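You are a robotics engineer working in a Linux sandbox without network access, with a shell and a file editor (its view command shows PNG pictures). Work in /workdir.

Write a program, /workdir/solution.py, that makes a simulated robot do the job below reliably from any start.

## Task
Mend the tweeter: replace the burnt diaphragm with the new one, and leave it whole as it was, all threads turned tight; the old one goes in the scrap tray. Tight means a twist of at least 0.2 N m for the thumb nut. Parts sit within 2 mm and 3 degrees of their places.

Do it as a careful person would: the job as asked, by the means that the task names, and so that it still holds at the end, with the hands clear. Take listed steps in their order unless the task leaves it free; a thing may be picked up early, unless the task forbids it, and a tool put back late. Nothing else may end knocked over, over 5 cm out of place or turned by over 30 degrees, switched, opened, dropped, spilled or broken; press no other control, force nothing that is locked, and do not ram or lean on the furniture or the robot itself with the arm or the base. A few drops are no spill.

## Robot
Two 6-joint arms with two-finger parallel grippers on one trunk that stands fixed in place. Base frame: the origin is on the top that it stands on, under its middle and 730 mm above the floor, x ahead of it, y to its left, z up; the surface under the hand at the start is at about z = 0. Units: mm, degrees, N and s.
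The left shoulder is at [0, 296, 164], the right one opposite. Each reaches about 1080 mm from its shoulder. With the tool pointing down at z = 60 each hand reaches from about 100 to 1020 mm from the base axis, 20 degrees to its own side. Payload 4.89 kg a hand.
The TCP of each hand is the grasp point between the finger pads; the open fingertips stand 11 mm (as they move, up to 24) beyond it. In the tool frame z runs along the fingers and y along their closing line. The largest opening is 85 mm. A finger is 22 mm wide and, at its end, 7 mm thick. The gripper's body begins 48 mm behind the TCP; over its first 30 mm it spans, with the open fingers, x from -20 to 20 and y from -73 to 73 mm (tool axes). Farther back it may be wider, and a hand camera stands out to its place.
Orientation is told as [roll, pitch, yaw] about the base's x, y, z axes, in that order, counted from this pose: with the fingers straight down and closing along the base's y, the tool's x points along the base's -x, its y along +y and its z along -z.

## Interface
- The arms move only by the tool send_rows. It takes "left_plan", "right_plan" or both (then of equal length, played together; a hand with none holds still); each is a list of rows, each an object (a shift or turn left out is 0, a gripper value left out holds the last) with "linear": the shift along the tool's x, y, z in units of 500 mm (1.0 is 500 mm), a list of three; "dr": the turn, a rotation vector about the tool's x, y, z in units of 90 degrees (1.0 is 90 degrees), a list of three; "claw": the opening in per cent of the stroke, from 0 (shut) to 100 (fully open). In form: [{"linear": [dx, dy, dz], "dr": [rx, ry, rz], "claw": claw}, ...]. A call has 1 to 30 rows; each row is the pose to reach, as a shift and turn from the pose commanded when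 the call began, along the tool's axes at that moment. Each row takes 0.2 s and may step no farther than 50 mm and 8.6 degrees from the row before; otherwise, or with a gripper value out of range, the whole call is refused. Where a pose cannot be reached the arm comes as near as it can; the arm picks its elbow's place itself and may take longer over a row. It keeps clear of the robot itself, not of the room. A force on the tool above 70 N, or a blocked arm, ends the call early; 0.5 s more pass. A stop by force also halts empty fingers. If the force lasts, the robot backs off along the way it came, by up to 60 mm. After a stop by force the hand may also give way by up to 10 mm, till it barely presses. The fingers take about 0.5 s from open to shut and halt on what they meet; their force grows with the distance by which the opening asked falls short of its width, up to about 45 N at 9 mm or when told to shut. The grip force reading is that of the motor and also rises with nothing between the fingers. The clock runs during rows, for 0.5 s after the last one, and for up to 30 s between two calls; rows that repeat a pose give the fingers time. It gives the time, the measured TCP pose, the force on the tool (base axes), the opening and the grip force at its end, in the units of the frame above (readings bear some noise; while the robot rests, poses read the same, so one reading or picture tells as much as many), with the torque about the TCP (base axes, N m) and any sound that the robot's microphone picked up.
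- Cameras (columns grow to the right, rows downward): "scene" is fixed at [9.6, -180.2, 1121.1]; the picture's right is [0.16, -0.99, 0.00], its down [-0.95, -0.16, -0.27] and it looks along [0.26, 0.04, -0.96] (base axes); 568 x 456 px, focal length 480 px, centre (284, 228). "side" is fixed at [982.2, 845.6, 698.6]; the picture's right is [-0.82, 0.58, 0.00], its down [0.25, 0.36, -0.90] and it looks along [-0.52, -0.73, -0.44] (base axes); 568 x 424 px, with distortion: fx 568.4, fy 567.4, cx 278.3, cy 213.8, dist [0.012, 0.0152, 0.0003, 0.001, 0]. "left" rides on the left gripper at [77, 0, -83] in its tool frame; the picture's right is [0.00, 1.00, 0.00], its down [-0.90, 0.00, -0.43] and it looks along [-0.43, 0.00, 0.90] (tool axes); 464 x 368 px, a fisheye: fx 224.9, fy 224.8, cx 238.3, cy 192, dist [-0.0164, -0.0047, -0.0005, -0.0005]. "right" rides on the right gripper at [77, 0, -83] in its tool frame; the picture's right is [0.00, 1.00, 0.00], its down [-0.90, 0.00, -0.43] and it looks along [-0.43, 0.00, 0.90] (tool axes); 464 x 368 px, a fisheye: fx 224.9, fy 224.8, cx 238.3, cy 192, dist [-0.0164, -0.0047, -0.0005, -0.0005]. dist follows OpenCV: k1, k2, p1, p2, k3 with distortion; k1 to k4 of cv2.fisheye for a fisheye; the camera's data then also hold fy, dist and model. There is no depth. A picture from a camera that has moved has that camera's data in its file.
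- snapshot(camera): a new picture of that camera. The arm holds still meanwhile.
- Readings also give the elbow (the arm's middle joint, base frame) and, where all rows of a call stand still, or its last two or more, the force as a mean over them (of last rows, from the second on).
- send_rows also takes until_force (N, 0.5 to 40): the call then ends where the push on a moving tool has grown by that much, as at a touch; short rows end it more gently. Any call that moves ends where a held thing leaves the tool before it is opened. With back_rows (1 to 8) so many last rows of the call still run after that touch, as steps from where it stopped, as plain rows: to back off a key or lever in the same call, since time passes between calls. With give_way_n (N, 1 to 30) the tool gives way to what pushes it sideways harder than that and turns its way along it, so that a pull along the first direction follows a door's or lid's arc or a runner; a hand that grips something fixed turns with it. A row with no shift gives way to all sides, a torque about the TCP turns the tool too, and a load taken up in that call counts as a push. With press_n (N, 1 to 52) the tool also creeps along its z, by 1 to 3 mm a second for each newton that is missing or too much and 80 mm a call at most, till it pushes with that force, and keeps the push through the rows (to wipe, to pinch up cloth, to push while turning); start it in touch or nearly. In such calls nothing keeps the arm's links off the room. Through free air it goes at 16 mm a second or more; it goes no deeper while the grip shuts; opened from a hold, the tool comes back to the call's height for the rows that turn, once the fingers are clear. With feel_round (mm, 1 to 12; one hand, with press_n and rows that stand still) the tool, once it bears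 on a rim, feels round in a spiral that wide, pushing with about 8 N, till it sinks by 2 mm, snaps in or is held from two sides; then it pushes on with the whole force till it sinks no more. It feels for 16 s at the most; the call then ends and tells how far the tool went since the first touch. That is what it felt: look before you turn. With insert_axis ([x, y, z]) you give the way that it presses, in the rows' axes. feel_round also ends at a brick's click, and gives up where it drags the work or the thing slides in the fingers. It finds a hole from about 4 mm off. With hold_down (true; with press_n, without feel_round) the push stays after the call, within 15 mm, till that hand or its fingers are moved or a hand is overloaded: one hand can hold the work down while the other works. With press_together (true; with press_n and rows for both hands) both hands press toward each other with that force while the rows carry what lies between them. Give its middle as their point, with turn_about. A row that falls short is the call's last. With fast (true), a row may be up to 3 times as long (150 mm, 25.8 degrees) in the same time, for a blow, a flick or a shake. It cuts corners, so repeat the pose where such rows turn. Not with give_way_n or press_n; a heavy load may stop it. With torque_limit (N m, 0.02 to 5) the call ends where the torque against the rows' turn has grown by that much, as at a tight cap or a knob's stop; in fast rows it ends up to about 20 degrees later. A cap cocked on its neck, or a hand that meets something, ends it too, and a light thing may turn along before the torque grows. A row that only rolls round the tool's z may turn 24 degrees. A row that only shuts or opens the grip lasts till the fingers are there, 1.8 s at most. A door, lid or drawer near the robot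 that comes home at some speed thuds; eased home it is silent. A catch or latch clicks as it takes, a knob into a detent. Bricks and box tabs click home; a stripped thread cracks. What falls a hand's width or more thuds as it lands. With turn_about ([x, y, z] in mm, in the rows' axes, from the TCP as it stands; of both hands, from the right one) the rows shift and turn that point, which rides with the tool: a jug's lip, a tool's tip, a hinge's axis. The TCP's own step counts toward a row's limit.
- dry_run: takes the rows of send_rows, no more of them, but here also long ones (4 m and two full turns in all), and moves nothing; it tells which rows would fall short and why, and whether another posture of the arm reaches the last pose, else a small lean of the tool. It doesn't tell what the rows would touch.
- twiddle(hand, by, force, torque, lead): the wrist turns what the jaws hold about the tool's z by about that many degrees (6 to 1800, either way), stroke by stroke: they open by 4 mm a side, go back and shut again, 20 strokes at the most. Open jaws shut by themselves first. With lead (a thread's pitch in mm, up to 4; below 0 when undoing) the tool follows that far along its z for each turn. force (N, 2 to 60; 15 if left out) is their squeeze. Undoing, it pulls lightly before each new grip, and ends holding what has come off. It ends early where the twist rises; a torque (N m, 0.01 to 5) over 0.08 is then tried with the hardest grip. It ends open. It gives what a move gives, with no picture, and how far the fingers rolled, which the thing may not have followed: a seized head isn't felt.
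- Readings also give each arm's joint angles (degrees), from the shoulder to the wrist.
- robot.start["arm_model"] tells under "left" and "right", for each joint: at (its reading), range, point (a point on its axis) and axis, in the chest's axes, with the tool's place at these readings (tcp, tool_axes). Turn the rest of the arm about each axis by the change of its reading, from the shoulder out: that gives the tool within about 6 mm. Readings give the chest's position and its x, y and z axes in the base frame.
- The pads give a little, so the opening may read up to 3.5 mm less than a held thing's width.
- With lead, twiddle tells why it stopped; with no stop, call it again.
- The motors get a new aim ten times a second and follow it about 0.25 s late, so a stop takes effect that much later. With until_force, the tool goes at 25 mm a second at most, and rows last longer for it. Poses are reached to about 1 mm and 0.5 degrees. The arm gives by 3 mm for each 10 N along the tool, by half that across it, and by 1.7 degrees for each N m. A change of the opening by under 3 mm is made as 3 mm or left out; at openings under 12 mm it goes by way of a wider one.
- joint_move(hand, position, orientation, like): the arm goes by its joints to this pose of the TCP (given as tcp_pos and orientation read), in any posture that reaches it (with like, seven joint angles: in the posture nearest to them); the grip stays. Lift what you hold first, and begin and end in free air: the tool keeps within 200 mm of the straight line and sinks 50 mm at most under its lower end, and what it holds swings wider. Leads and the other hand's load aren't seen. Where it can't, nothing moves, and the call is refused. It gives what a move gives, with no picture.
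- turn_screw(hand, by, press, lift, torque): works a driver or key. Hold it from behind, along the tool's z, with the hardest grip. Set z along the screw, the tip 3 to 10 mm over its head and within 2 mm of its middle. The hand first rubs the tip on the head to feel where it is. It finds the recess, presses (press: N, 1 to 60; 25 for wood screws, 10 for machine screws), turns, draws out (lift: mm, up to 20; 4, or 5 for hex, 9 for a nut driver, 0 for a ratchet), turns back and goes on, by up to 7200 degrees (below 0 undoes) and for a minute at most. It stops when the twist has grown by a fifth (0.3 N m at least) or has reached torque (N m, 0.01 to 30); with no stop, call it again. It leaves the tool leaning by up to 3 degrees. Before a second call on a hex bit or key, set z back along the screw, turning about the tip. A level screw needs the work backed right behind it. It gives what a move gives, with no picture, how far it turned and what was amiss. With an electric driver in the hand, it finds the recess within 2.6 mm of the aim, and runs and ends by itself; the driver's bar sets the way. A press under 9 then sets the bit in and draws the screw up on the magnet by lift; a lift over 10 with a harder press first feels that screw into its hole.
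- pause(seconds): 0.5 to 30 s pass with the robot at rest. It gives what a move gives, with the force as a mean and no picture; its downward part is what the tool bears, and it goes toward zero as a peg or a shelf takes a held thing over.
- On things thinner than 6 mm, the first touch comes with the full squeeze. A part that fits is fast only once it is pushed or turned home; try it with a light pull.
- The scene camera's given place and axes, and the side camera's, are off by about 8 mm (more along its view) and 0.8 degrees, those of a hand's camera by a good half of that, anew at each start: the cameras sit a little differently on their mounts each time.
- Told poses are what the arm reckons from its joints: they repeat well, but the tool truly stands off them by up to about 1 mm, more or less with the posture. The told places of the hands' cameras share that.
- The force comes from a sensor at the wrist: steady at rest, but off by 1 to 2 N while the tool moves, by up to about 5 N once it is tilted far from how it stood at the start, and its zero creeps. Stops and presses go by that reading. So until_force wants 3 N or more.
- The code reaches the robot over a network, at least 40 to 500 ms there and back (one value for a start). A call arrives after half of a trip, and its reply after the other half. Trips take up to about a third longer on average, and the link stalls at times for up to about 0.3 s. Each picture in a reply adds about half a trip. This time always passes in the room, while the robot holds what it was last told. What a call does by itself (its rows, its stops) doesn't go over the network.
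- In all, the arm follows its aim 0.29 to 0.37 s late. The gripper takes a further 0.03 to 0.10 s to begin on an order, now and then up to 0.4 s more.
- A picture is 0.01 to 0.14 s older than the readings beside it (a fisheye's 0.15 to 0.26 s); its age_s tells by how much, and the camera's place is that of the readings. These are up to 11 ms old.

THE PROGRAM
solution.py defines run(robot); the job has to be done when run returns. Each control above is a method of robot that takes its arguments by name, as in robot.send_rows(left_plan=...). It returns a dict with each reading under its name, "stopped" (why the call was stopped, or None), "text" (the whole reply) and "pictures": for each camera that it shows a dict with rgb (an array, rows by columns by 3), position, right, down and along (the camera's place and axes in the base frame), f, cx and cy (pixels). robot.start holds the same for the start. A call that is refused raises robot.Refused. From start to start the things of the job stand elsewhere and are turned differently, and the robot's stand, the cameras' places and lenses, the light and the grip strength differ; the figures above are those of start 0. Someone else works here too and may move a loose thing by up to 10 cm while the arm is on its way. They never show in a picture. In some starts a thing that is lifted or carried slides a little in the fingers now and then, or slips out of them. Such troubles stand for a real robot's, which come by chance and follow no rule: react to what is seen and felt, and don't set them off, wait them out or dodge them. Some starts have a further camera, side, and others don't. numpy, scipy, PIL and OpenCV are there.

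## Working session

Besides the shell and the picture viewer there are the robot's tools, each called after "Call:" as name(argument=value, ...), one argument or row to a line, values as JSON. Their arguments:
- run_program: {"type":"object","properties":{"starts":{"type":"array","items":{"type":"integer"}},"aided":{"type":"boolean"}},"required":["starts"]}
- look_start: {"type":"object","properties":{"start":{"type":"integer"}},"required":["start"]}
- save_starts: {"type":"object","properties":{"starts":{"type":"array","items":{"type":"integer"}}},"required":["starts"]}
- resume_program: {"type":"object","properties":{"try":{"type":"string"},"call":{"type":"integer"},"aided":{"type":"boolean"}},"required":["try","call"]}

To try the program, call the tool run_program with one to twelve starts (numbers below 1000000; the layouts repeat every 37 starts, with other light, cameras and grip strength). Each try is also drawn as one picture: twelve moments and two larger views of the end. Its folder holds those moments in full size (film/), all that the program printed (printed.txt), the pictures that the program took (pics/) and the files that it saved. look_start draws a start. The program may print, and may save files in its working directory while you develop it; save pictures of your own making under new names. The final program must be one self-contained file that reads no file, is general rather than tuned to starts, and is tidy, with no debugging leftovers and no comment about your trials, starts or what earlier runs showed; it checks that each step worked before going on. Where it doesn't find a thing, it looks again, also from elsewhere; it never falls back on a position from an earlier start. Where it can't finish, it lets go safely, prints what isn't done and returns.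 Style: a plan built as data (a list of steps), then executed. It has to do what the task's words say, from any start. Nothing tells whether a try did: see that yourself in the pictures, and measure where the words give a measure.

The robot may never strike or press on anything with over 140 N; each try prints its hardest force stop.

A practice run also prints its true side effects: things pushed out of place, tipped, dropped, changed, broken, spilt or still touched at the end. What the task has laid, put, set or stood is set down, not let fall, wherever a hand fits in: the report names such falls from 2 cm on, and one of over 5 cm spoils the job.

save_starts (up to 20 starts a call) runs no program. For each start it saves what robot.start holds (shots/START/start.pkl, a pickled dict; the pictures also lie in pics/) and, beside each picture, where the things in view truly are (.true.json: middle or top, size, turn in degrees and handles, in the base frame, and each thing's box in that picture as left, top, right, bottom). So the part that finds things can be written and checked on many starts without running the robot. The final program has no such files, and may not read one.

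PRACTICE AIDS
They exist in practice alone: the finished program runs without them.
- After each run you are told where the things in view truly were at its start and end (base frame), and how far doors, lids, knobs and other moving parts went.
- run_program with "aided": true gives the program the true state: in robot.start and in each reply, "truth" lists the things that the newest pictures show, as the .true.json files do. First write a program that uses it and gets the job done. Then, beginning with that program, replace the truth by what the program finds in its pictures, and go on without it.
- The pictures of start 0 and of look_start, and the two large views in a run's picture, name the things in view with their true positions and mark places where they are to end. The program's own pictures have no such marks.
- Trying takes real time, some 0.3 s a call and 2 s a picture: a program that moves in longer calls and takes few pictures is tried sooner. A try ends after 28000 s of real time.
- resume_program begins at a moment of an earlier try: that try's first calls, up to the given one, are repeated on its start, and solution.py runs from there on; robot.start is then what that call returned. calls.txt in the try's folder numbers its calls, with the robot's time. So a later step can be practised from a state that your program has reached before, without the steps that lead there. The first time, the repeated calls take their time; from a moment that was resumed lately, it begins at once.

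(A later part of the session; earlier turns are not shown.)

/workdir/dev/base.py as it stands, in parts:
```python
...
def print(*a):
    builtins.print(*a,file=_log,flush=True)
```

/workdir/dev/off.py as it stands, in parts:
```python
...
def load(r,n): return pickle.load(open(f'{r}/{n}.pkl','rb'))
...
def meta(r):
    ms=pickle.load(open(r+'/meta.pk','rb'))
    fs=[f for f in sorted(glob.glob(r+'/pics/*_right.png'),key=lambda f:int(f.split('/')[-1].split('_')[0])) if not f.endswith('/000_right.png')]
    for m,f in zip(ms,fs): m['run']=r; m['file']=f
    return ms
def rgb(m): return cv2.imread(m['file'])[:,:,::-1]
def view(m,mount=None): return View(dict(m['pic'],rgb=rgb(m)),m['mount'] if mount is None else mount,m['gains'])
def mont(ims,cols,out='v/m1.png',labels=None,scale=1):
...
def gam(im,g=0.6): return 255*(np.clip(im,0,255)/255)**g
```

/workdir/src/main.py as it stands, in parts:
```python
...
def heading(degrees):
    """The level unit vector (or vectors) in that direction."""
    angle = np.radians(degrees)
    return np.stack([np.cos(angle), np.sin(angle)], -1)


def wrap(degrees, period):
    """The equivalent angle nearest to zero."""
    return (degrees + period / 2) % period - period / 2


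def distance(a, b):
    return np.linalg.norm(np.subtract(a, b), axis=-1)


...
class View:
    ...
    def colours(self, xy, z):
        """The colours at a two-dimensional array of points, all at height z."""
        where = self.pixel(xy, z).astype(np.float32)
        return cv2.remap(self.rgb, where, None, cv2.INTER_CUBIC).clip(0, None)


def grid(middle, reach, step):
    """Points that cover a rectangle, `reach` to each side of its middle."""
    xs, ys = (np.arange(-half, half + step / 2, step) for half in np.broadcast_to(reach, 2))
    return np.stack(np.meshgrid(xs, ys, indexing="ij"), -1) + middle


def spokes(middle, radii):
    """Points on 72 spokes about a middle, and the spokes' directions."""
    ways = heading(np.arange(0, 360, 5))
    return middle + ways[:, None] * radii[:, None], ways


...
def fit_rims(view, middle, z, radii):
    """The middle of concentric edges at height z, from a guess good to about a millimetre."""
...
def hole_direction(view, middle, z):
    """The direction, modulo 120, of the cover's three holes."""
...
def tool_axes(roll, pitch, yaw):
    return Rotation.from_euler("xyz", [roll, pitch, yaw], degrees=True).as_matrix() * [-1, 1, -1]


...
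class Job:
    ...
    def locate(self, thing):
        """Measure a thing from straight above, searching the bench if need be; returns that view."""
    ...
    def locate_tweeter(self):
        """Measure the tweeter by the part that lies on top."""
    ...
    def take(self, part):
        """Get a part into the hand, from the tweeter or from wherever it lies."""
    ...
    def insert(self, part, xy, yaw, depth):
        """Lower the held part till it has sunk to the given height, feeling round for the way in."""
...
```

```bash
cd /workdir; cat > dev/t10.py <<'E'
import sys; sys.path.insert(0,'dev')
from off import *
D=pickle.load(open(sys.argv[1]+'/D.pk','rb'))
A=tool_axes(0,0,30); c=np.zeros(3); p0=np.array(D[0][3]); last=p0
for tag,lin,dr,p,o,j,t in D:
    c=c+lin; p=np.array(p)
    f=lambda v:' '.join('%.1f'%x for x in v)
    print(tag,f(c),'| m',f(A.T@(p-p0)),'| e',f(A.T@(p-p0)-c),'| base',f(p-[250,-250,190]),'|',f(o)); last=p
E
python3 dev/t10.py runs/018_start0
```

```text
zero 0.0 0.0 0.0 | m 0.0 0.0 0.0 | e 0.0 0.0 0.0 | base 0.2 0.1 -0.3 | 0.3 -0.2 30.0
rand 1.4 -2.3 -4.6 | m 2.0 -2.8 -4.3 | e 0.6 -0.5 0.3 | base -0.1 -3.3 4.0 | 0.3 -0.2 29.9
rand -4.8 3.1 4.1 | m -4.7 2.6 3.8 | e 0.1 -0.5 -0.3 | base 3.0 4.7 -4.1 | 0.3 -0.2 30.0
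rand 1.1 2.3 0.4 | m 1.2 2.4 0.8 | e 0.2 0.2 0.4 | base -2.1 1.6 -1.1 | 0.3 -0.2 30.0
rand 4.4 3.2 -5.0 | m 4.8 3.1 -5.0 | e 0.4 -0.0 -0.0 | base -5.5 0.4 4.7 | 0.3 -0.2 30.0
rand 3.6 -4.7 2.3 | m 4.2 -4.9 2.5 | e 0.6 -0.2 0.2 | base -1.0 -6.2 -2.8 | 0.3 -0.2 30.0
rand -3.2 3.6 0.4 | m -3.0 3.7 0.5 | e 0.3 0.1 0.1 | base 0.9 4.8 -0.8 | 0.3 -0.2 30.0
rand -2.0 -0.8 -4.7 | m -1.6 -0.8 -4.7 | e 0.4 -0.0 0.0 | base 2.0 0.2 4.4 | 0.3 -0.2 30.0
rand -3.8 1.7 1.5 | m -3.7 2.0 1.4 | e 0.1 0.3 -0.1 | base 2.4 3.7 -1.7 | 0.3 -0.2 30.0
rand 1.2 -1.2 5.0 | m 1.0 -1.0 5.2 | e -0.1 0.2 0.2 | base -0.2 -1.3 -5.5 | 0.3 -0.2 30.0
rand 4.8 1.9 1.5 | m 4.8 1.3 1.9 | e -0.0 -0.6 0.4 | base -4.6 -1.2 -2.2 | 0.3 -0.2 30.0
rand 1.9 -1.1 -3.6 | m 2.2 -1.5 -3.2 | e 0.3 -0.4 0.4 | base -0.9 -2.3 2.9 | 0.3 -0.2 30.0
rand 2.2 0.3 -1.9 | m 2.7 -0.2 -2.2 | e 0.4 -0.5 -0.3 | base -2.0 -1.4 1.9 | 0.3 -0.2 30.0
rand -0.1 3.9 4.3 | m -0.2 3.3 4.5 | e -0.1 -0.5 0.2 | base -1.3 3.1 -4.8 | 0.3 -0.2 30.0
rand -1.4 0.7 -1.8 | m -1.2 0.8 -1.8 | e 0.3 0.1 -0.0 | base 0.8 1.4 1.5 | 0.3 -0.2 30.0
rand 0.9 -1.6 -1.1 | m 0.6 -1.7 -0.8 | e -0.3 -0.1 0.3 | base 0.5 -1.7 0.5 | 0.3 -0.2 30.0
rand 3.9 -2.7 1.2 | m 4.1 -2.7 1.3 | e 0.2 0.0 0.1 | base -2.0 -4.3 -1.6 | 0.3 -0.2 30.0
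rand -4.2 3.3 2.9 | m -4.1 3.3 3.5 | e 0.1 -0.0 0.6 | base 2.1 5.0 -3.8 | 0.3 -0.2 30.0
rand -2.6 3.8 -4.4 | m -1.8 4.1 -4.2 | e 0.8 0.4 0.2 | base -0.3 4.6 3.9 | 0.3 -0.2 30.0
rand -1.6 -3.5 -0.5 | m -1.2 -4.1 0.0 | e 0.4 -0.6 0.5 | base 3.3 -2.8 -0.3 | 0.3 -0.2 30.0
rand 3.0 -2.7 -4.5 | m 3.4 -3.3 -4.4 | e 0.5 -0.6 0.1 | base -1.1 -4.5 4.1 | 0.3 -0.2 30.0
rand -1.0 -3.0 -4.1 | m -0.1 -3.3 -4.1 | e 0.9 -0.3 -0.0 | base 1.9 -2.7 3.8 | 0.3 -0.2 30.0
rand 0.8 -2.0 1.7 | m 0.8 -1.7 1.8 | e -0.0 0.3 0.1 | base 0.4 -1.8 -2.1 | 0.3 -0.2 30.0
rand -3.0 4.4 -1.3 | m -2.8 4.6 -1.0 | e 0.2 0.2 0.3 | base 0.3 5.5 0.7 | 0.3 -0.2 30.0
rand -3.9 1.3 4.3 | m -3.5 1.0 4.2 | e 0.5 -0.3 -0.1 | base 2.7 2.7 -4.5 | 0.3 -0.2 30.0
rand -0.6 4.5 -0.0 | m -0.4 4.3 0.3 | e 0.2 -0.3 0.3 | base -1.6 4.0 -0.6 | 0.3 -0.2 30.0
rand -0.7 1.2 5.0 | m -0.7 1.1 4.9 | e 0.1 -0.1 -0.1 | base 0.2 1.4 -5.2 | 0.3 -0.2 30.0
rand 4.5 -0.4 2.6 | m 5.0 -0.2 2.9 | e 0.5 0.2 0.3 | base -4.0 -2.6 -3.2 | 0.3 -0.2 30.0
rand -0.0 0.3 2.9 | m 0.5 0.4 3.0 | e 0.5 0.1 0.1 | base -0.4 0.2 -3.3 | 0.3 -0.2 30.0
rand -0.9 2.3 2.1 | m -0.3 2.0 1.8 | e 0.5 -0.3 -0.3 | base -0.5 2.0 -2.1 | 0.3 -0.2 30.0
rand 4.3 -3.9 2.3 | m 4.5 -3.8 2.4 | e 0.2 0.1 0.1 | base -1.8 -5.4 -2.7 | 0.3 -0.2 30.0
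rand 4.3 4.7 -4.9 | m 5.0 4.5 -4.9 | e 0.7 -0.2 -0.0 | base -6.4 1.5 4.6 | 0.3 -0.2 30.0
rand 3.6 4.8 4.6 | m 4.5 4.3 4.6 | e 0.9 -0.5 0.0 | base -5.9 1.6 -4.9 | 0.3 -0.2 30.0
rand -3.5 4.7 3.9 | m -3.0 5.0 3.8 | e 0.5 0.2 -0.1 | base 0.3 5.9 -4.1 | 0.3 -0.2 30.0
rand 3.2 -0.2 -2.7 | m 4.1 0.4 -2.5 | e 0.9 0.6 0.2 | base -3.6 -1.6 2.2 | 0.3 -0.2 30.0
rand 3.0 4.2 -2.3 | m 3.5 3.9 -2.3 | e 0.5 -0.3 0.0 | base -4.8 1.7 2.0 | 0.3 -0.2 30.0
rand 0.4 -0.6 4.3 | m 0.8 -0.6 3.9 | e 0.4 -0.0 -0.4 | base -0.2 -0.8 -4.2 | 0.3 -0.2 30.0
rand -4.6 2.3 1.1 | m -4.5 2.5 0.9 | e 0.1 0.1 -0.2 | base 2.9 4.5 -1.2 | 0.3 -0.2 30.0
rand -4.7 2.2 -4.8 | m -4.2 2.3 -5.0 | e 0.5 0.1 -0.2 | base 2.7 4.2 4.7 | 0.3 -0.2 30.0
rand 2.6 0.1 4.3 | m 3.1 0.1 4.1 | e 0.5 -0.1 -0.2 | base -2.5 -1.4 -4.4 | 0.3 -0.2 30.0
rand -4.3 3.4 -4.3 | m -3.8 3.1 -4.1 | e 0.6 -0.3 0.2 | base 1.9 4.7 3.8 | 0.3 -0.2 30.0
rand5 -1.6 -0.7 4.7 | m -1.4 -0.4 4.4 | e 0.2 0.3 -0.3 | base 1.6 0.4 -4.7 | 0.3 -0.2 30.0
rand5 0.6 -2.4 -2.6 | m 1.0 -2.7 -2.7 | e 0.3 -0.3 -0.1 | base 0.7 -2.7 2.4 | 0.3 -0.2 30.0
rand5 3.9 -2.7 -3.8 | m 4.4 -2.6 -3.7 | e 0.5 0.2 0.1 | base -2.3 -4.3 3.4 | 0.3 -0.2 30.0
rand5 -2.1 0.9 0.5 | m -1.9 1.1 0.5 | e 0.2 0.2 -0.0 | base 1.3 2.0 -0.8 | 0.3 -0.2 30.0
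rand5 3.1 0.6 -2.1 | m 3.7 1.1 -2.3 | e 0.6 0.5 -0.2 | base -3.6 -0.8 2.0 | 0.3 -0.2 30.0
rand5 -0.9 3.2 1.3 | m -0.5 3.3 1.4 | e 0.4 0.1 0.1 | base -1.0 3.2 -1.7 | 0.3 -0.2 30.0
rand5 4.6 -1.3 0.5 | m 5.3 -1.1 0.4 | e 0.7 0.2 -0.1 | base -3.8 -3.5 -0.7 | 0.3 -0.2 30.0
rand5 0.9 3.5 -3.5 | m 1.2 3.5 -4.0 | e 0.3 -0.0 -0.5 | base -2.6 2.5 3.7 | 0.3 -0.2 30.0
rand5 -0.9 4.1 -4.6 | m -0.2 3.9 -4.9 | e 0.7 -0.2 -0.3 | base -1.6 3.6 4.6 | 0.3 -0.2 30.0
rand5 3.2 -0.8 3.3 | m 3.6 -0.9 3.1 | e 0.4 -0.1 -0.2 | base -2.5 -2.5 -3.4 | 0.3 -0.2 30.0
rand5 -4.9 -1.3 -4.2 | m -4.2 -1.5 -4.4 | e 0.7 -0.2 -0.2 | base 4.6 0.9 4.1 | 0.3 -0.2 30.0
rand5 1.5 -2.3 2.0 | m 1.7 -2.2 2.1 | e 0.2 0.0 0.1 | base -0.2 -2.7 -2.4 | 0.3 -0.2 30.0
rand5 4.4 -3.7 3.6 | m 4.6 -3.4 3.4 | e 0.2 0.4 -0.2 | base -2.1 -5.1 -3.7 | 0.3 -0.2 30.0
rand5 -4.4 -1.2 -0.7 | m -4.2 -1.6 -0.6 | e 0.2 -0.4 0.1 | base 4.6 0.8 0.3 | 0.3 -0.2 30.0
rand5 -0.1 4.8 2.8 | m 0.2 4.7 2.6 | e 0.3 -0.1 -0.2 | base -2.3 4.1 -2.9 | 0.3 -0.2 30.0
rand5 -1.9 -2.3 3.6 | m -1.4 -2.3 3.4 | e 0.5 -0.0 -0.2 | base 2.6 -1.2 -3.7 | 0.3 -0.2 30.0
rand5 3.8 0.1 -1.6 | m 4.7 -0.1 -1.9 | e 0.9 -0.2 -0.3 | base -3.8 -2.3 1.6 | 0.3 -0.2 30.0
rand5 4.9 -1.8 -3.2 | m 5.4 -2.1 -3.4 | e 0.4 -0.3 -0.2 | base -3.4 -4.4 3.1 | 0.3 -0.2 30.0
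rand5 3.8 3.1 1.7 | m 4.5 3.2 1.7 | e 0.7 0.1 0.0 | base -5.3 0.6 -2.0 | 0.3 -0.2 30.0
rand5 4.6 4.3 2.5 | m 5.2 4.3 2.5 | e 0.6 -0.0 0.0 | base -6.4 1.2 -2.8 | 0.3 -0.2 30.0
int 9.6 4.3 2.5 | m 10.2 3.9 2.5 | e 0.6 -0.3 0.0 | base -10.6 -1.6 -2.8 | 0.3 -0.2 30.0
int 4.6 4.3 2.5 | m 5.3 4.4 2.7 | e 0.7 0.2 0.2 | base -6.6 1.3 -3.0 | 0.3 -0.2 30.0
int 9.6 4.3 2.5 | m 9.9 3.9 2.8 | e 0.3 -0.4 0.3 | base -10.3 -1.5 -3.1 | 0.3 -0.2 30.0
int 4.6 4.3 2.5 | m 5.5 4.5 2.7 | e 0.9 0.3 0.2 | base -6.8 1.3 -3.0 | 0.3 -0.2 30.0
int 9.6 4.3 2.5 | m 9.8 3.9 2.8 | e 0.2 -0.4 0.3 | base -10.2 -1.4 -3.1 | 0.3 -0.2 30.0
int 4.6 4.3 2.5 | m 5.3 4.6 2.9 | e 0.7 0.3 0.4 | base -6.7 1.4 -3.2 | 0.3 -0.2 30.0
int 9.6 4.3 2.5 | m 10.0 3.8 2.8 | e 0.4 -0.4 0.3 | base -10.4 -1.6 -3.1 | 0.3 -0.2 30.0
int 4.6 4.3 2.5 | m 5.4 4.3 2.9 | e 0.8 0.0 0.4 | base -6.6 1.1 -3.2 | 0.3 -0.2 30.0
int 9.6 4.3 2.5 | m 10.2 3.9 2.8 | e 0.6 -0.3 0.3 | base -10.6 -1.6 -3.1 | 0.3 -0.2 30.0
int 4.6 4.3 2.5 | m 5.3 3.9 2.7 | e 0.7 -0.4 0.2 | base -6.3 0.8 -3.0 | 0.3 -0.2 30.0
int 9.6 4.3 2.5 | m 9.5 4.5 3.0 | e -0.0 0.2 0.5 | base -10.3 -0.8 -3.3 | 0.3 -0.2 30.0
int 4.6 4.3 2.5 | m 5.2 3.9 2.8 | e 0.6 -0.3 0.3 | base -6.3 0.9 -3.1 | 0.3 -0.2 30.0
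intz 4.6 4.3 9.5 | m 5.1 4.1 8.7 | e 0.5 -0.1 -0.8 | base -6.3 1.1 -9.0 | 0.3 -0.2 30.0
intz 4.6 4.3 2.5 | m 5.4 3.9 2.5 | e 0.8 -0.4 0.0 | base -6.4 0.8 -2.8 | 0.3 -0.2 30.0
intz 4.6 4.3 9.5 | m 5.3 4.1 9.2 | e 0.7 -0.2 -0.3 | base -6.4 1.0 -9.5 | 0.3 -0.2 30.0
intz 4.6 4.3 2.5 | m 5.3 3.9 2.3 | e 0.7 -0.4 -0.2 | base -6.3 0.8 -2.6 | 0.3 -0.2 30.0
intz 4.6 4.3 9.5 | m 5.2 4.0 9.6 | e 0.6 -0.2 0.1 | base -6.3 1.0 -9.9 | 0.3 -0.2 30.0
intz 4.6 4.3 2.5 | m 5.4 4.0 2.3 | e 0.8 -0.2 -0.2 | base -6.5 0.9 -2.6 | 0.3 -0.2 30.0
intz 4.6 4.3 9.5 | m 5.5 4.0 9.6 | e 0.9 -0.3 0.1 | base -6.5 0.8 -9.9 | 0.3 -0.2 30.0
intz 4.6 4.3 2.5 | m 5.6 4.1 2.4 | e 1.0 -0.2 -0.1 | base -6.7 0.8 -2.7 | 0.3 -0.2 30.0
intz 4.6 4.3 9.5 | m 5.2 4.0 9.2 | e 0.6 -0.2 -0.3 | base -6.3 1.0 -9.5 | 0.3 -0.2 30.0
intz 4.6 4.3 2.5 | m 5.2 3.8 2.5 | e 0.6 -0.5 0.0 | base -6.2 0.8 -2.8 | 0.3 -0.2 30.0
intz 4.6 4.3 9.5 | m 5.5 4.1 9.4 | e 0.9 -0.2 -0.1 | base -6.6 0.9 -9.7 | 0.3 -0.2 30.0
intz 4.6 4.3 2.5 | m 5.4 4.1 2.0 | e 0.8 -0.1 -0.5 | base -6.5 1.0 -2.3 | 0.3 -0.2 30.0
frac 4.8 4.3 6.5 | m 5.7 4.2 6.4 | e 0.8 -0.1 -0.1 | base -6.8 0.9 -6.7 | 0.3 -0.2 30.0
frac 5.1 4.3 2.5 | m 5.5 4.1 2.2 | e 0.4 -0.2 -0.3 | base -6.6 0.9 -2.5 | 0.3 -0.2 30.0
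frac 5.3 4.3 6.5 | m 5.7 4.3 6.6 | e 0.4 0.1 0.1 | base -6.9 1.0 -6.9 | 0.3 -0.2 30.0
frac 5.6 4.3 2.5 | m 5.6 4.1 2.4 | e -0.0 -0.1 -0.1 | base -6.7 0.9 -2.7 | 0.3 -0.2 30.0
frac 5.8 4.3 6.5 | m 5.9 4.4 6.6 | e 0.0 0.2 0.1 | base -7.1 1.0 -6.9 | 0.3 -0.2 30.0
frac 6.1 4.3 2.5 | m 5.9 4.3 2.5 | e -0.2 0.1 0.0 | base -7.1 0.9 -2.8 | 0.3 -0.2 30.0
frac 6.3 4.3 6.5 | m 6.3 4.7 6.3 | e -0.0 0.4 -0.2 | base -7.6 1.0 -6.6 | 0.3 -0.2 30.0
frac 6.6 4.3 2.5 | m 6.2 4.5 2.3 | e -0.4 0.2 -0.2 | base -7.4 0.9 -2.6 | 0.3 -0.2 30.0
frac 6.8 4.3 6.5 | m 7.1 4.8 6.8 | e 0.3 0.6 0.3 | base -8.4 0.7 -7.1 | 0.3 -0.2 30.0
frac 7.1 4.3 2.5 | m 7.5 4.0 2.5 | e 0.4 -0.3 0.0 | base -8.3 -0.2 -2.8 | 0.3 -0.2 30.0
frac 7.3 4.3 6.5 | m 7.5 3.8 6.8 | e 0.2 -0.5 0.3 | base -8.2 -0.4 -7.1 | 0.3 -0.2 30.0
frac 7.6 4.3 2.5 | m 7.4 3.7 2.5 | e -0.1 -0.5 0.0 | base -8.1 -0.4 -2.8 | 0.3 -0.2 30.0
yaw 7.6 4.3 2.5 | m 7.5 3.8 2.5 | e -0.1 -0.5 0.0 | base -8.2 -0.4 -2.8 | 0.3 -0.2 30.0
yaw 7.6 4.3 2.5 | m 7.5 3.8 2.6 | e -0.1 -0.5 0.1 | base -8.2 -0.4 -2.9 | 0.3 -0.2 29.5
yaw 7.6 4.3 2.5 | m 7.5 3.8 2.6 | e -0.1 -0.5 0.1 | base -8.2 -0.4 -2.9 | 0.3 -0.2 29.5
yaw 7.6 4.3 2.5 | m 7.5 3.8 2.6 | e -0.1 -0.5 0.1 | base -8.2 -0.4 -2.9 | 0.3 -0.2 29.5
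yaw 7.6 4.3 2.5 | m 7.4 3.7 2.6 | e -0.1 -0.5 0.1 | base -8.1 -0.4 -2.9 | 0.3 -0.2 29.0
yaw 7.6 4.3 2.5 | m 7.4 3.7 2.6 | e -0.1 -0.5 0.1 | base -8.1 -0.4 -2.9 | 0.3 -0.2 29.0
yaw 7.6 4.3 2.5 | m 7.4 3.7 2.6 | e -0.1 -0.5 0.1 | base -8.1 -0.4 -2.9 | 0.3 -0.2 28.5
yaw 7.6 4.3 2.5 | m 7.4 3.7 2.6 | e -0.1 -0.5 0.1 | base -8.1 -0.4 -2.9 | 0.3 -0.2 28.5
yaw 7.6 4.3 2.5 | m 7.4 3.7 2.6 | e -0.1 -0.5 0.1 | base -8.1 -0.4 -2.9 | 0.3 -0.2 28.5
yaw 7.6 4.3 2.5 | m 7.4 3.7 2.7 | e -0.1 -0.5 0.2 | base -8.1 -0.4 -3.0 | 0.3 -0.2 28.0
yaw 7.6 4.3 2.5 | m 7.4 3.7 2.7 | e -0.1 -0.5 0.2 | base -8.1 -0.4 -3.0 | 0.3 -0.2 28.0
yaw 7.6 4.3 2.5 | m 7.4 3.7 2.7 | e -0.1 -0.5 0.2 | base -8.1 -0.4 -3.0 | 0.3 -0.2 27.5
bigyaw 7.6 4.3 2.5 | m 7.4 3.7 2.0 | e -0.1 -0.5 -0.5 | base -8.1 -0.4 -2.3 | 0.3 -0.2 20.4
bigyaw 7.6 4.3 2.5 | m 7.4 3.7 2.0 | e -0.1 -0.5 -0.5 | base -8.1 -0.4 -2.3 | 0.3 -0.2 27.5
bigyaw 7.6 4.3 2.5 | m 7.4 3.7 2.0 | e -0.1 -0.5 -0.5 | base -8.1 -0.4 -2.3 | 0.3 -0.2 20.5
bigyaw 7.6 4.3 2.5 | m 7.4 3.7 2.1 | e -0.2 -0.6 -0.4 | base -8.0 -0.4 -2.4 | 0.3 -0.2 27.7
bigyaw 7.6 4.3 2.5 | m 7.4 3.7 2.1 | e -0.2 -0.6 -0.4 | base -8.0 -0.4 -2.4 | 0.3 -0.2 20.2
bigyaw 7.6 4.3 2.5 | m 7.4 3.7 2.1 | e -0.2 -0.6 -0.4 | base -8.0 -0.4 -2.4 | 0.3 -0.2 27.5
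bigyaw 7.6 4.3 2.5 | m 7.4 3.7 2.2 | e -0.2 -0.6 -0.3 | base -8.0 -0.4 -2.5 | 0.3 -0.2 20.3
bigyaw 7.6 4.3 2.5 | m 7.3 3.8 2.2 | e -0.3 -0.5 -0.3 | base -8.0 -0.3 -2.5 | 0.3 -0.2 27.4
bigyaw 7.6 4.3 2.5 | m 7.3 3.8 2.2 | e -0.3 -0.5 -0.3 | base -8.0 -0.3 -2.5 | 0.3 -0.2 20.3
bigyaw 7.6 4.3 2.5 | m 7.2 3.7 2.2 | e -0.4 -0.6 -0.3 | base -7.9 -0.3 -2.5 | 0.3 -0.3 27.8
bigyaw 7.6 4.3 2.5 | m 7.3 3.8 2.3 | e -0.3 -0.5 -0.2 | base -8.0 -0.3 -2.6 | 0.3 -0.2 20.4
bigyaw 7.6 4.3 2.5 | m 7.2 3.7 2.3 | e -0.4 -0.6 -0.2 | base -7.9 -0.3 -2.6 | 0.3 -0.3 27.6
```

```bash
cd /workdir; cat > dev/t11.py <<'E'
import sys; sys.path.insert(0,'dev')
from off import *
ms=meta('runs/016_start1018'); ims=[];L=[]
for m in ms:
    if m['stack']==['lifted'] and m['step'] not in('remove nut 2','remove nut 3','refit nut 2','refit nut 3','remove cover','remove ring'):
        ims.append(gam(rgb(m)[120:368,100:376],.8)); L.append(m['step'])
mont(ims,3,labels=L,scale=1.8)
E
python3 dev/t11.py
```

```text
(no output)
```

View /workdir/v/m1.png

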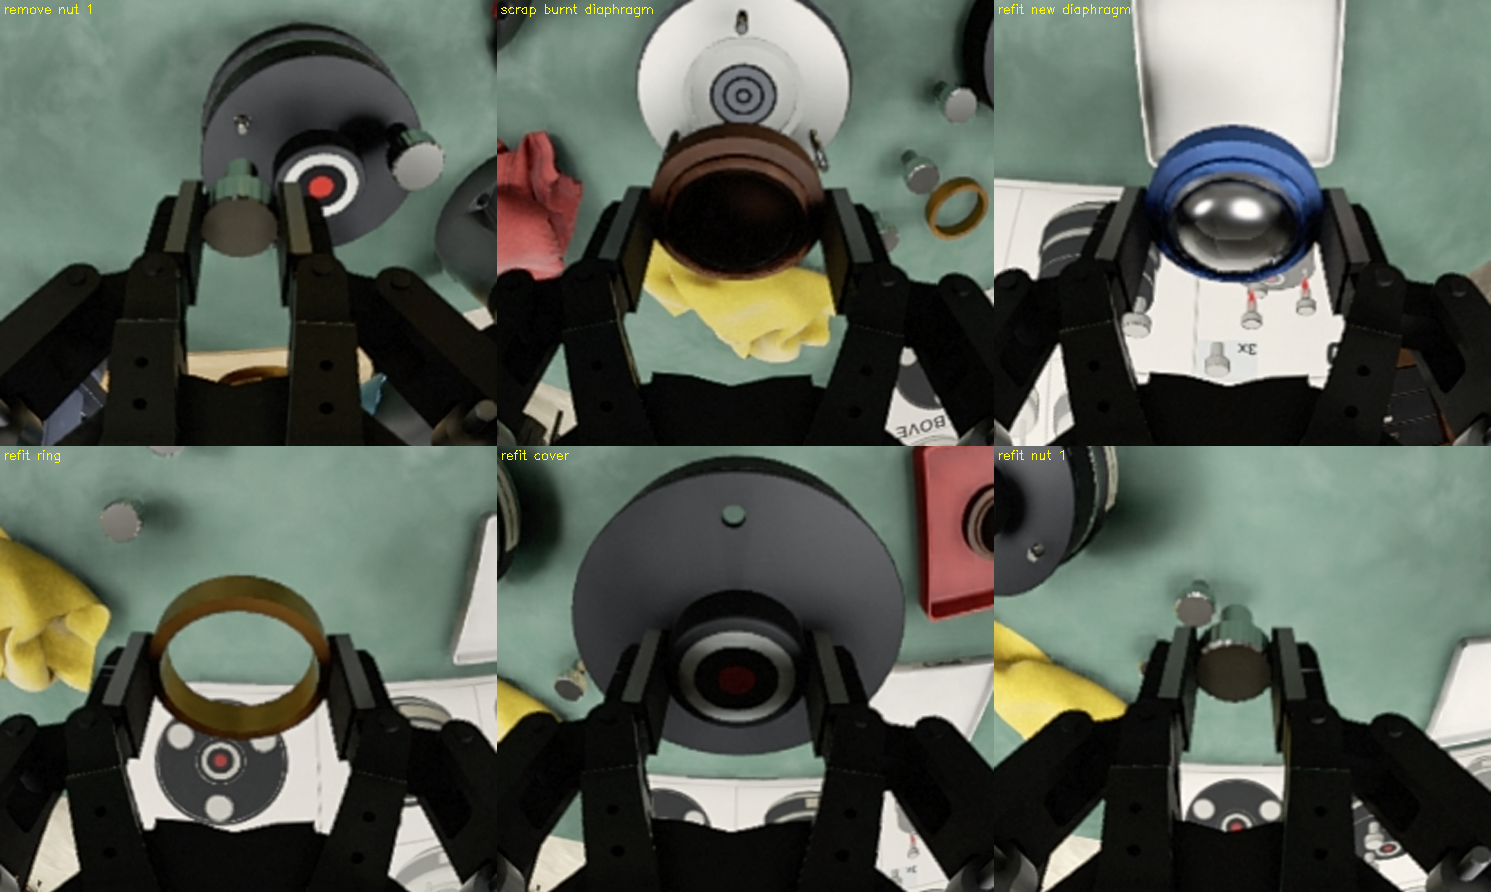

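```bash
cd /workdir; cat > dev/t12.py <<'E'
import sys; sys.path.insert(0,'dev')
from off import *
ms=meta('runs/016_start1018'); ims=[];L=[]
for m in ms:
    if m['step'].startswith('refit nut') and m['held'] and not m['stack']:
        if m['pos'][2]<150: continue
        v=view(m); ims.append(gam(v.colours(grid(v.eye[:2],12,0.1),89),.7)); L.append(m['step']+' above')
for r in sorted(glob.glob('runs/016_*')):
    for m in meta(r):
        if m['step']=='remove cover' and m['stack'][:1]==['locate_tweeter()']:
            v=view(m)
            for k in range(3):
                ims.append(gam(v.colours(grid(m['middle']+46*heading(m['studs']+120*k),12,0.1),89),.7)); L.append(r[14:])
            break
for im in ims: im[119:122,119:122]=(255,0,0)
mont(ims[:28],7,labels=L,scale=.9)
E
python3 dev/t12.py
```

```text
(no output)
```

View /workdir/v/m1.png

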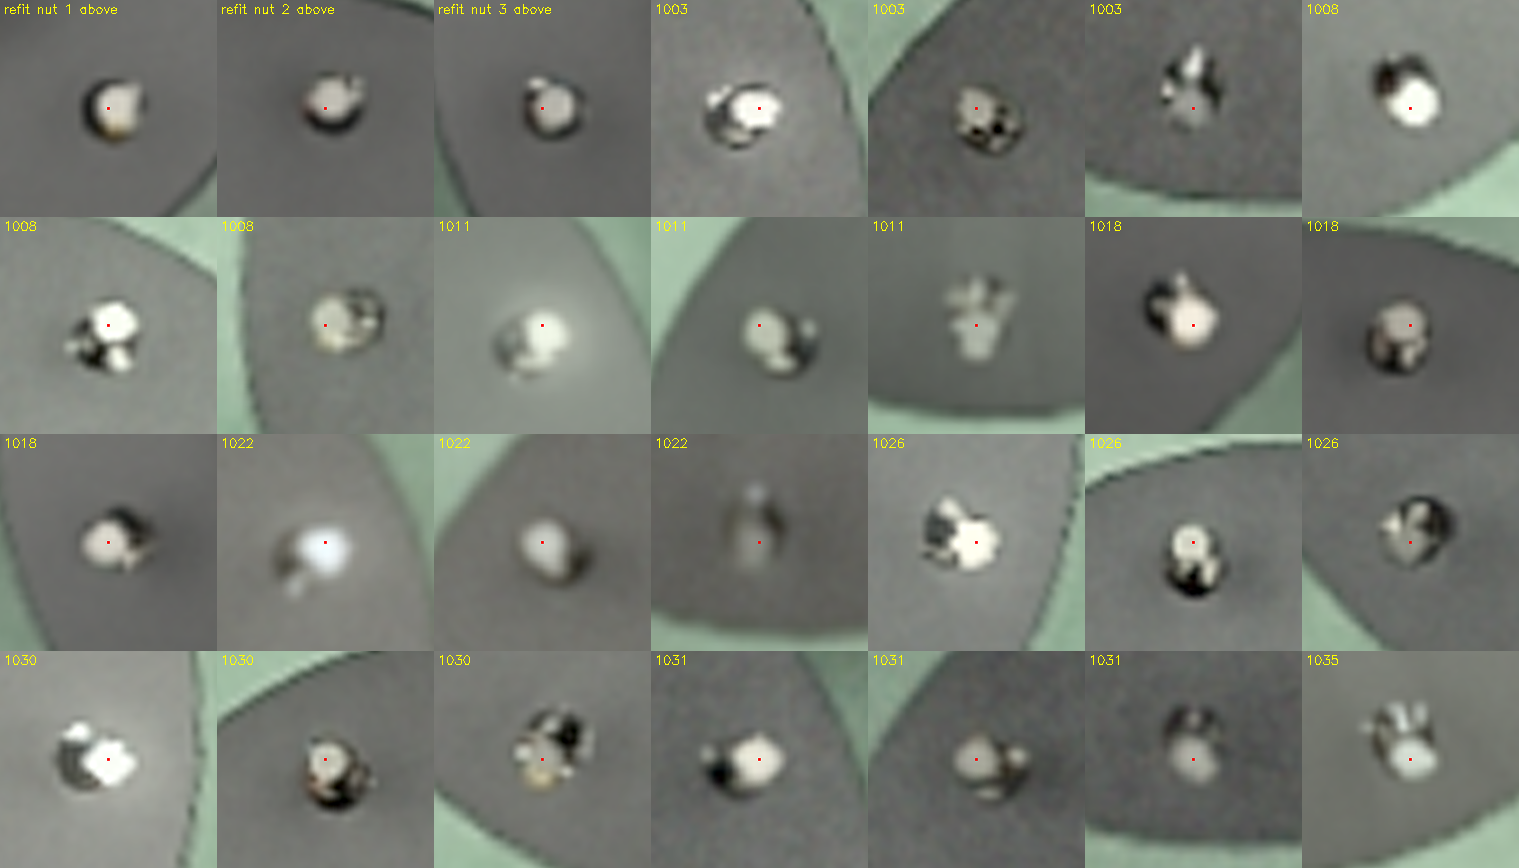

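```bash
cd /workdir; cat > dev/t13.py <<'E'
import sys; sys.path.insert(0,'dev')
from off import *
def three(view,middle,zs,ri,ro,mode):
    turns=np.arange(0,360,0.25); places=middle+46*heading(turns); ways=heading(np.arange(0,360,15)); e=0
    for z in zs:
        if mode=='edge':
            i,o=(view.colours(places[:,None]+r*ways,z) for r in (ri,ro)); e=e+np.sqrt(distance(i,o)).mean(1)
        else:
            # unlike the surroundings
            across=np.arange(-ro-1,ro+1.01,.5); t=heading(turns+90)
            c=view.colours(places[:,None]+across[None,:,None]*t[:,None],z)
            w=(across-across[0])/np.ptp(across)
            bg=c[:,:2].mean(1)[:,None]*(1-w)[None,:,None]+c[:,-2:].mean(1)[:,None]*w[None,:,None]
            d=distance(c,bg); d=np.minimum(d,mode)
            e=e+d[:,abs(across)<=ri].mean(1)-d[:,abs(across)>=ro-.5].mean(1)
    e=e.reshape(3,-1).sum(0); e=np.convolve(np.r_[e[-20:],e,e[:20]],np.hanning(9),'same')[20:-20]
    near=e.argmax()+np.arange(-6,7); c=np.polyfit(near*.25,e.take(near,mode='wrap'),2)
    return -c[1]/(2*c[0])
for r in sorted(glob.glob('runs/016_*')):
    ms=meta(r); o=[]
    def first(step):
        x=[m for m in ms if m['step']==step and m['stack'][:1]==['locate_tweeter()']]
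        return x[0] if x else None
    m=first('remove cover')
    if m is None: continue
    mid=m['finds'][0][3]; s=m['studs']; v=view(m)
    ty=[t['yaw'] for t in m['truth'] if t['name']=='tweeter magnet'][0]
    o.append('truth %.1f'%wrap(ty+90-s,120))
    o.append('cover on: '+' '.join('%5.2f'%wrap(three(v,mid,*a)-s,120) for a in (((79,),2.5,5,'edge'),((79,84,89),2.5,5,'edge'),((80,84,88),3,5.5,25),((80,84,88),3,5.5,12))))
    m=first('remove ring'); v=view(m); mid=fit_rims(v,mid,74,(29,)); mid2=fit_rims(v,mid,48,(60,))
    o.append('bare: '+' '.join('%5.2f'%wrap(three(v,mid2,*a)-s,120) for a in (((55,65,75,85),2,5,'edge'),((55,62,69,76,83),3,5.5,40),((55,62,69,76,83),3,5.5,15))))
    o.append('ring-plate %s'%(mid-mid2))
    x=[m for m in ms if m['step']=='remove cover' and m['stack'][:1]==['locate(cover)']][-1]; v=view(x); c=x['finds'][0][3]
    g=[m for m in ms if m['step']=='remove cover' and m['held']][0]; p=s-g['yaw']
    ty=[t['yaw'] for t in x['truth'] if t['name']=='back cover'][0]
    o.append('holes: truth %.1f '%wrap(ty+90-p,120)+' '.join('%5.2f'%wrap(a-p,120) for a in (hole_direction(v,c,31),three(v,c,(31,),2.5,5,'edge'),three(v,c,(31,),3,5.5,25),three(v,c,(31,),3,5.5,12))))
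    print(r[14:],' | '.join(o))
E
python3 dev/t13.py
```

```text
1003 truth -0.5 | cover on: -0.54  0.84  0.17  0.24 | bare: -0.32 -0.34 -0.29 | ring-plate [ 0.23 -0.26] | holes: truth 0.1 -0.09 -0.10  0.10  0.21
1008 truth 0.0 | cover on: -0.16 -0.03  0.08  0.08 | bare:  0.06  0.13  0.15 | ring-plate [ 0.47 -0.27] | holes: truth 0.0  0.13  0.11  0.14 -0.06
1011 truth 0.1 | cover on: -0.19 -0.30 -0.08  0.33 | bare:  0.02 -0.04  0.06 | ring-plate [ 0.29 -0.52] | holes: truth 0.1 -0.16 -0.17 -0.23 -0.22
1018 truth 0.4 | cover on:  0.38  0.42  0.48  0.53 | bare:  0.44  0.41  0.40 | ring-plate [-0.02 -0.35] | holes: truth 0.7  0.84  0.84  0.80  0.82
1022 truth -0.9 | cover on: -0.79 -0.98 -0.48 -0.89 | bare: -0.62 -0.67 -0.62 | ring-plate [ 0.09 -0.64] | holes: truth -0.1 -0.41 -0.43 -0.42 -0.38
1026 truth 0.4 | cover on:  0.42  0.33 -0.10 -0.25 | bare: -0.08  0.02 -0.03 | ring-plate [ 0.2  -0.51] | holes: truth 0.8  0.49  0.46  0.38  0.05
1030 truth -0.0 | cover on: -0.49 -0.21 -0.18 -0.38 | bare: -0.13 -0.13 -0.05 | ring-plate [ 0.17 -0.48] | holes: truth 0.1  0.12  0.15  0.10  0.03
1031 truth -0.2 | cover on: -0.53 -0.59 -0.23 -0.26 | bare:  0.02 -0.06 -0.14 | ring-plate [ 0.07 -0.35] | holes: truth -0.3  0.08  0.08  0.11  0.17
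1035 truth -0.1 | cover on:  0.33  0.46  0.24  0.24 | bare:  0.17  0.20  0.30 | ring-plate [ 0.31 -0.6 ] | holes: truth -3.7 -3.90 -3.90 -3.86 -3.85
999 truth -0.5 | cover on:  0.16 -0.11 -0.16 -0.40 | bare: -0.15 -0.11  0.02 | ring-plate [-0.11 -1.09] | holes: truth -0.4 -0.25 -0.26 -0.13  0.03
```

```bash
cd /workdir; cat > dev/t14.py <<'E'
import sys; sys.path.insert(0,'dev')
from off import *
def steep(view,middle,z,radius,sign,w=2.0):
    across=np.arange(-w,w+.01,.2)
    for _ in range(4):
        p,ways=spokes(middle,radius+across); y=view.colours(p,z)@[.3,.59,.11]
        g=np.clip(sign*np.diff(y,axis=1),0,None)**3; a=(across[1:]+across[:-1])/2
        off=(g*a).sum(1)/(g.sum(1)+1e-9); T=np.c_[ways,np.ones(len(ways))]
        f=least_squares(lambda x:T@x-off,np.zeros(3),loss='cauchy',f_scale=.15); middle=middle+f.x[:2]; radius+=f.x[2]
    return middle,radius,np.median(abs(f.fun))
for r in sorted(glob.glob('runs/016_*')):
    ms=meta(r)
    x=[m for m in ms if m['step']=='remove ring']
    if not x: continue
    m=x[0]; v=view(m); b=m['middle']
    a,ra,ea=steep(v,b,48,60,-1); c,rc,ec=steep(v,b,74,23.5,1)
    # chroma shift from the red tray
    s=ms[1]; im=cv2.cvtColor(np.ascontiguousarray(rgb(s)),cv2.COLOR_RGB2YCrCb).astype(np.float32)
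    def gm(a): a=cv2.GaussianBlur(a,(0,0),1); return np.hypot(cv2.Sobel(a,-1,1,0),cv2.Sobel(a,-1,0,1))
    A=gm(im[...,0]);B=gm(im[...,1])+gm(im[...,2]); R=cv2.matchTemplate(A,B[3:-3,3:-3],cv2.TM_CCOEFF_NORMED)
    pk=lambda f:(f[2]-f[4])/(2*(f[2]-2*f[3]+f[4]))
    print(r[14:],'bull',b-a,'plate r %.1f e %.2f'%(ra,ea),'inner',c-a,'r %.1f e %.2f'%(rc,ec),'fit60',fit_rims(v,b,48,(60,))-a,'fit23',fit_rims(v,b,74,(23.5,))-a,'fit29',fit_rims(v,b,74,(29,))-a,'chroma %.2f %.2f'%(pk(R[3]),pk(R[:,3])))
E
python3 dev/t14.py
```

```text
1003 bull [ 0.07 -0.11] plate r 59.0 e 0.14 inner [ 0.14 -0.03] r 24.0 e 0.10 fit60 [-0.03  0.02] fit23 [ 0.21 -0.04] fit29 [ 0.2  -0.24] chroma -0.02 0.10
1008 bull [-0.13  0.66] plate r 59.0 e 0.13 inner [0.24 0.2 ] r 23.9 e 0.12 fit60 [-0.04  0.01] fit23 [0.25 0.16] fit29 [ 0.43 -0.26] chroma -0.08 0.11
1011 bull [1.17 0.47] plate r 58.9 e 0.13 inner [ 0.22 -0.16] r 23.7 e 0.08 fit60 [0.06 0.08] fit23 [ 0.22 -0.18] fit29 [ 0.35 -0.45] chroma -0.09 0.09
1018 bull [ 0.06 -0.03] plate r 59.1 e 0.12 inner [ 0.06 -0.2 ] r 24.0 e 0.08 fit60 [-0.06  0.02] fit23 [ 0.08 -0.2 ] fit29 [-0.08 -0.33] chroma -0.05 0.00
1022 bull [ 0.18 -0.27] plate r 59.1 e 0.16 inner [ 0.08 -0.25] r 23.8 e 0.06 fit60 [0.08 0.03] fit23 [ 0.09 -0.27] fit29 [ 0.16 -0.61] chroma -0.10 0.11
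1026 bull [ 0.03 -0.07] plate r 59.2 e 0.12 inner [ 0.02 -0.07] r 24.1 e 0.07 fit60 [-0.11  0.09] fit23 [ 0.02 -0.08] fit29 [ 0.09 -0.43] chroma -0.11 0.05
1030 bull [ 0.56 -0.03] plate r 59.1 e 0.13 inner [0.06 0.06] r 24.0 e 0.08 fit60 [-0.01  0.02] fit23 [ 0.11 -0.  ] fit29 [ 0.16 -0.46] chroma -0.07 0.07
1031 bull [ 0.2 -0.1] plate r 59.1 e 0.16 inner [ 0.04 -0.11] r 23.8 e 0.09 fit60 [0.04 0.07] fit23 [ 0.04 -0.1 ] fit29 [ 0.1  -0.28] chroma -0.10 0.07
1035 bull [0.05 0.22] plate r 59.1 e 0.10 inner [ 0.11 -0.09] r 23.9 e 0.08 fit60 [0.02 0.03] fit23 [ 0.16 -0.12] fit29 [ 0.33 -0.57] chroma -0.08 -0.02
999 bull [-0.01 -0.29] plate r 59.3 e 0.16 inner [-0.01 -0.39] r 24.0 e 0.09 fit60 [0.06 0.1 ] fit23 [ 0.05 -0.4 ] fit29 [-0.06 -1.  ] chroma -0.07 0.01
```

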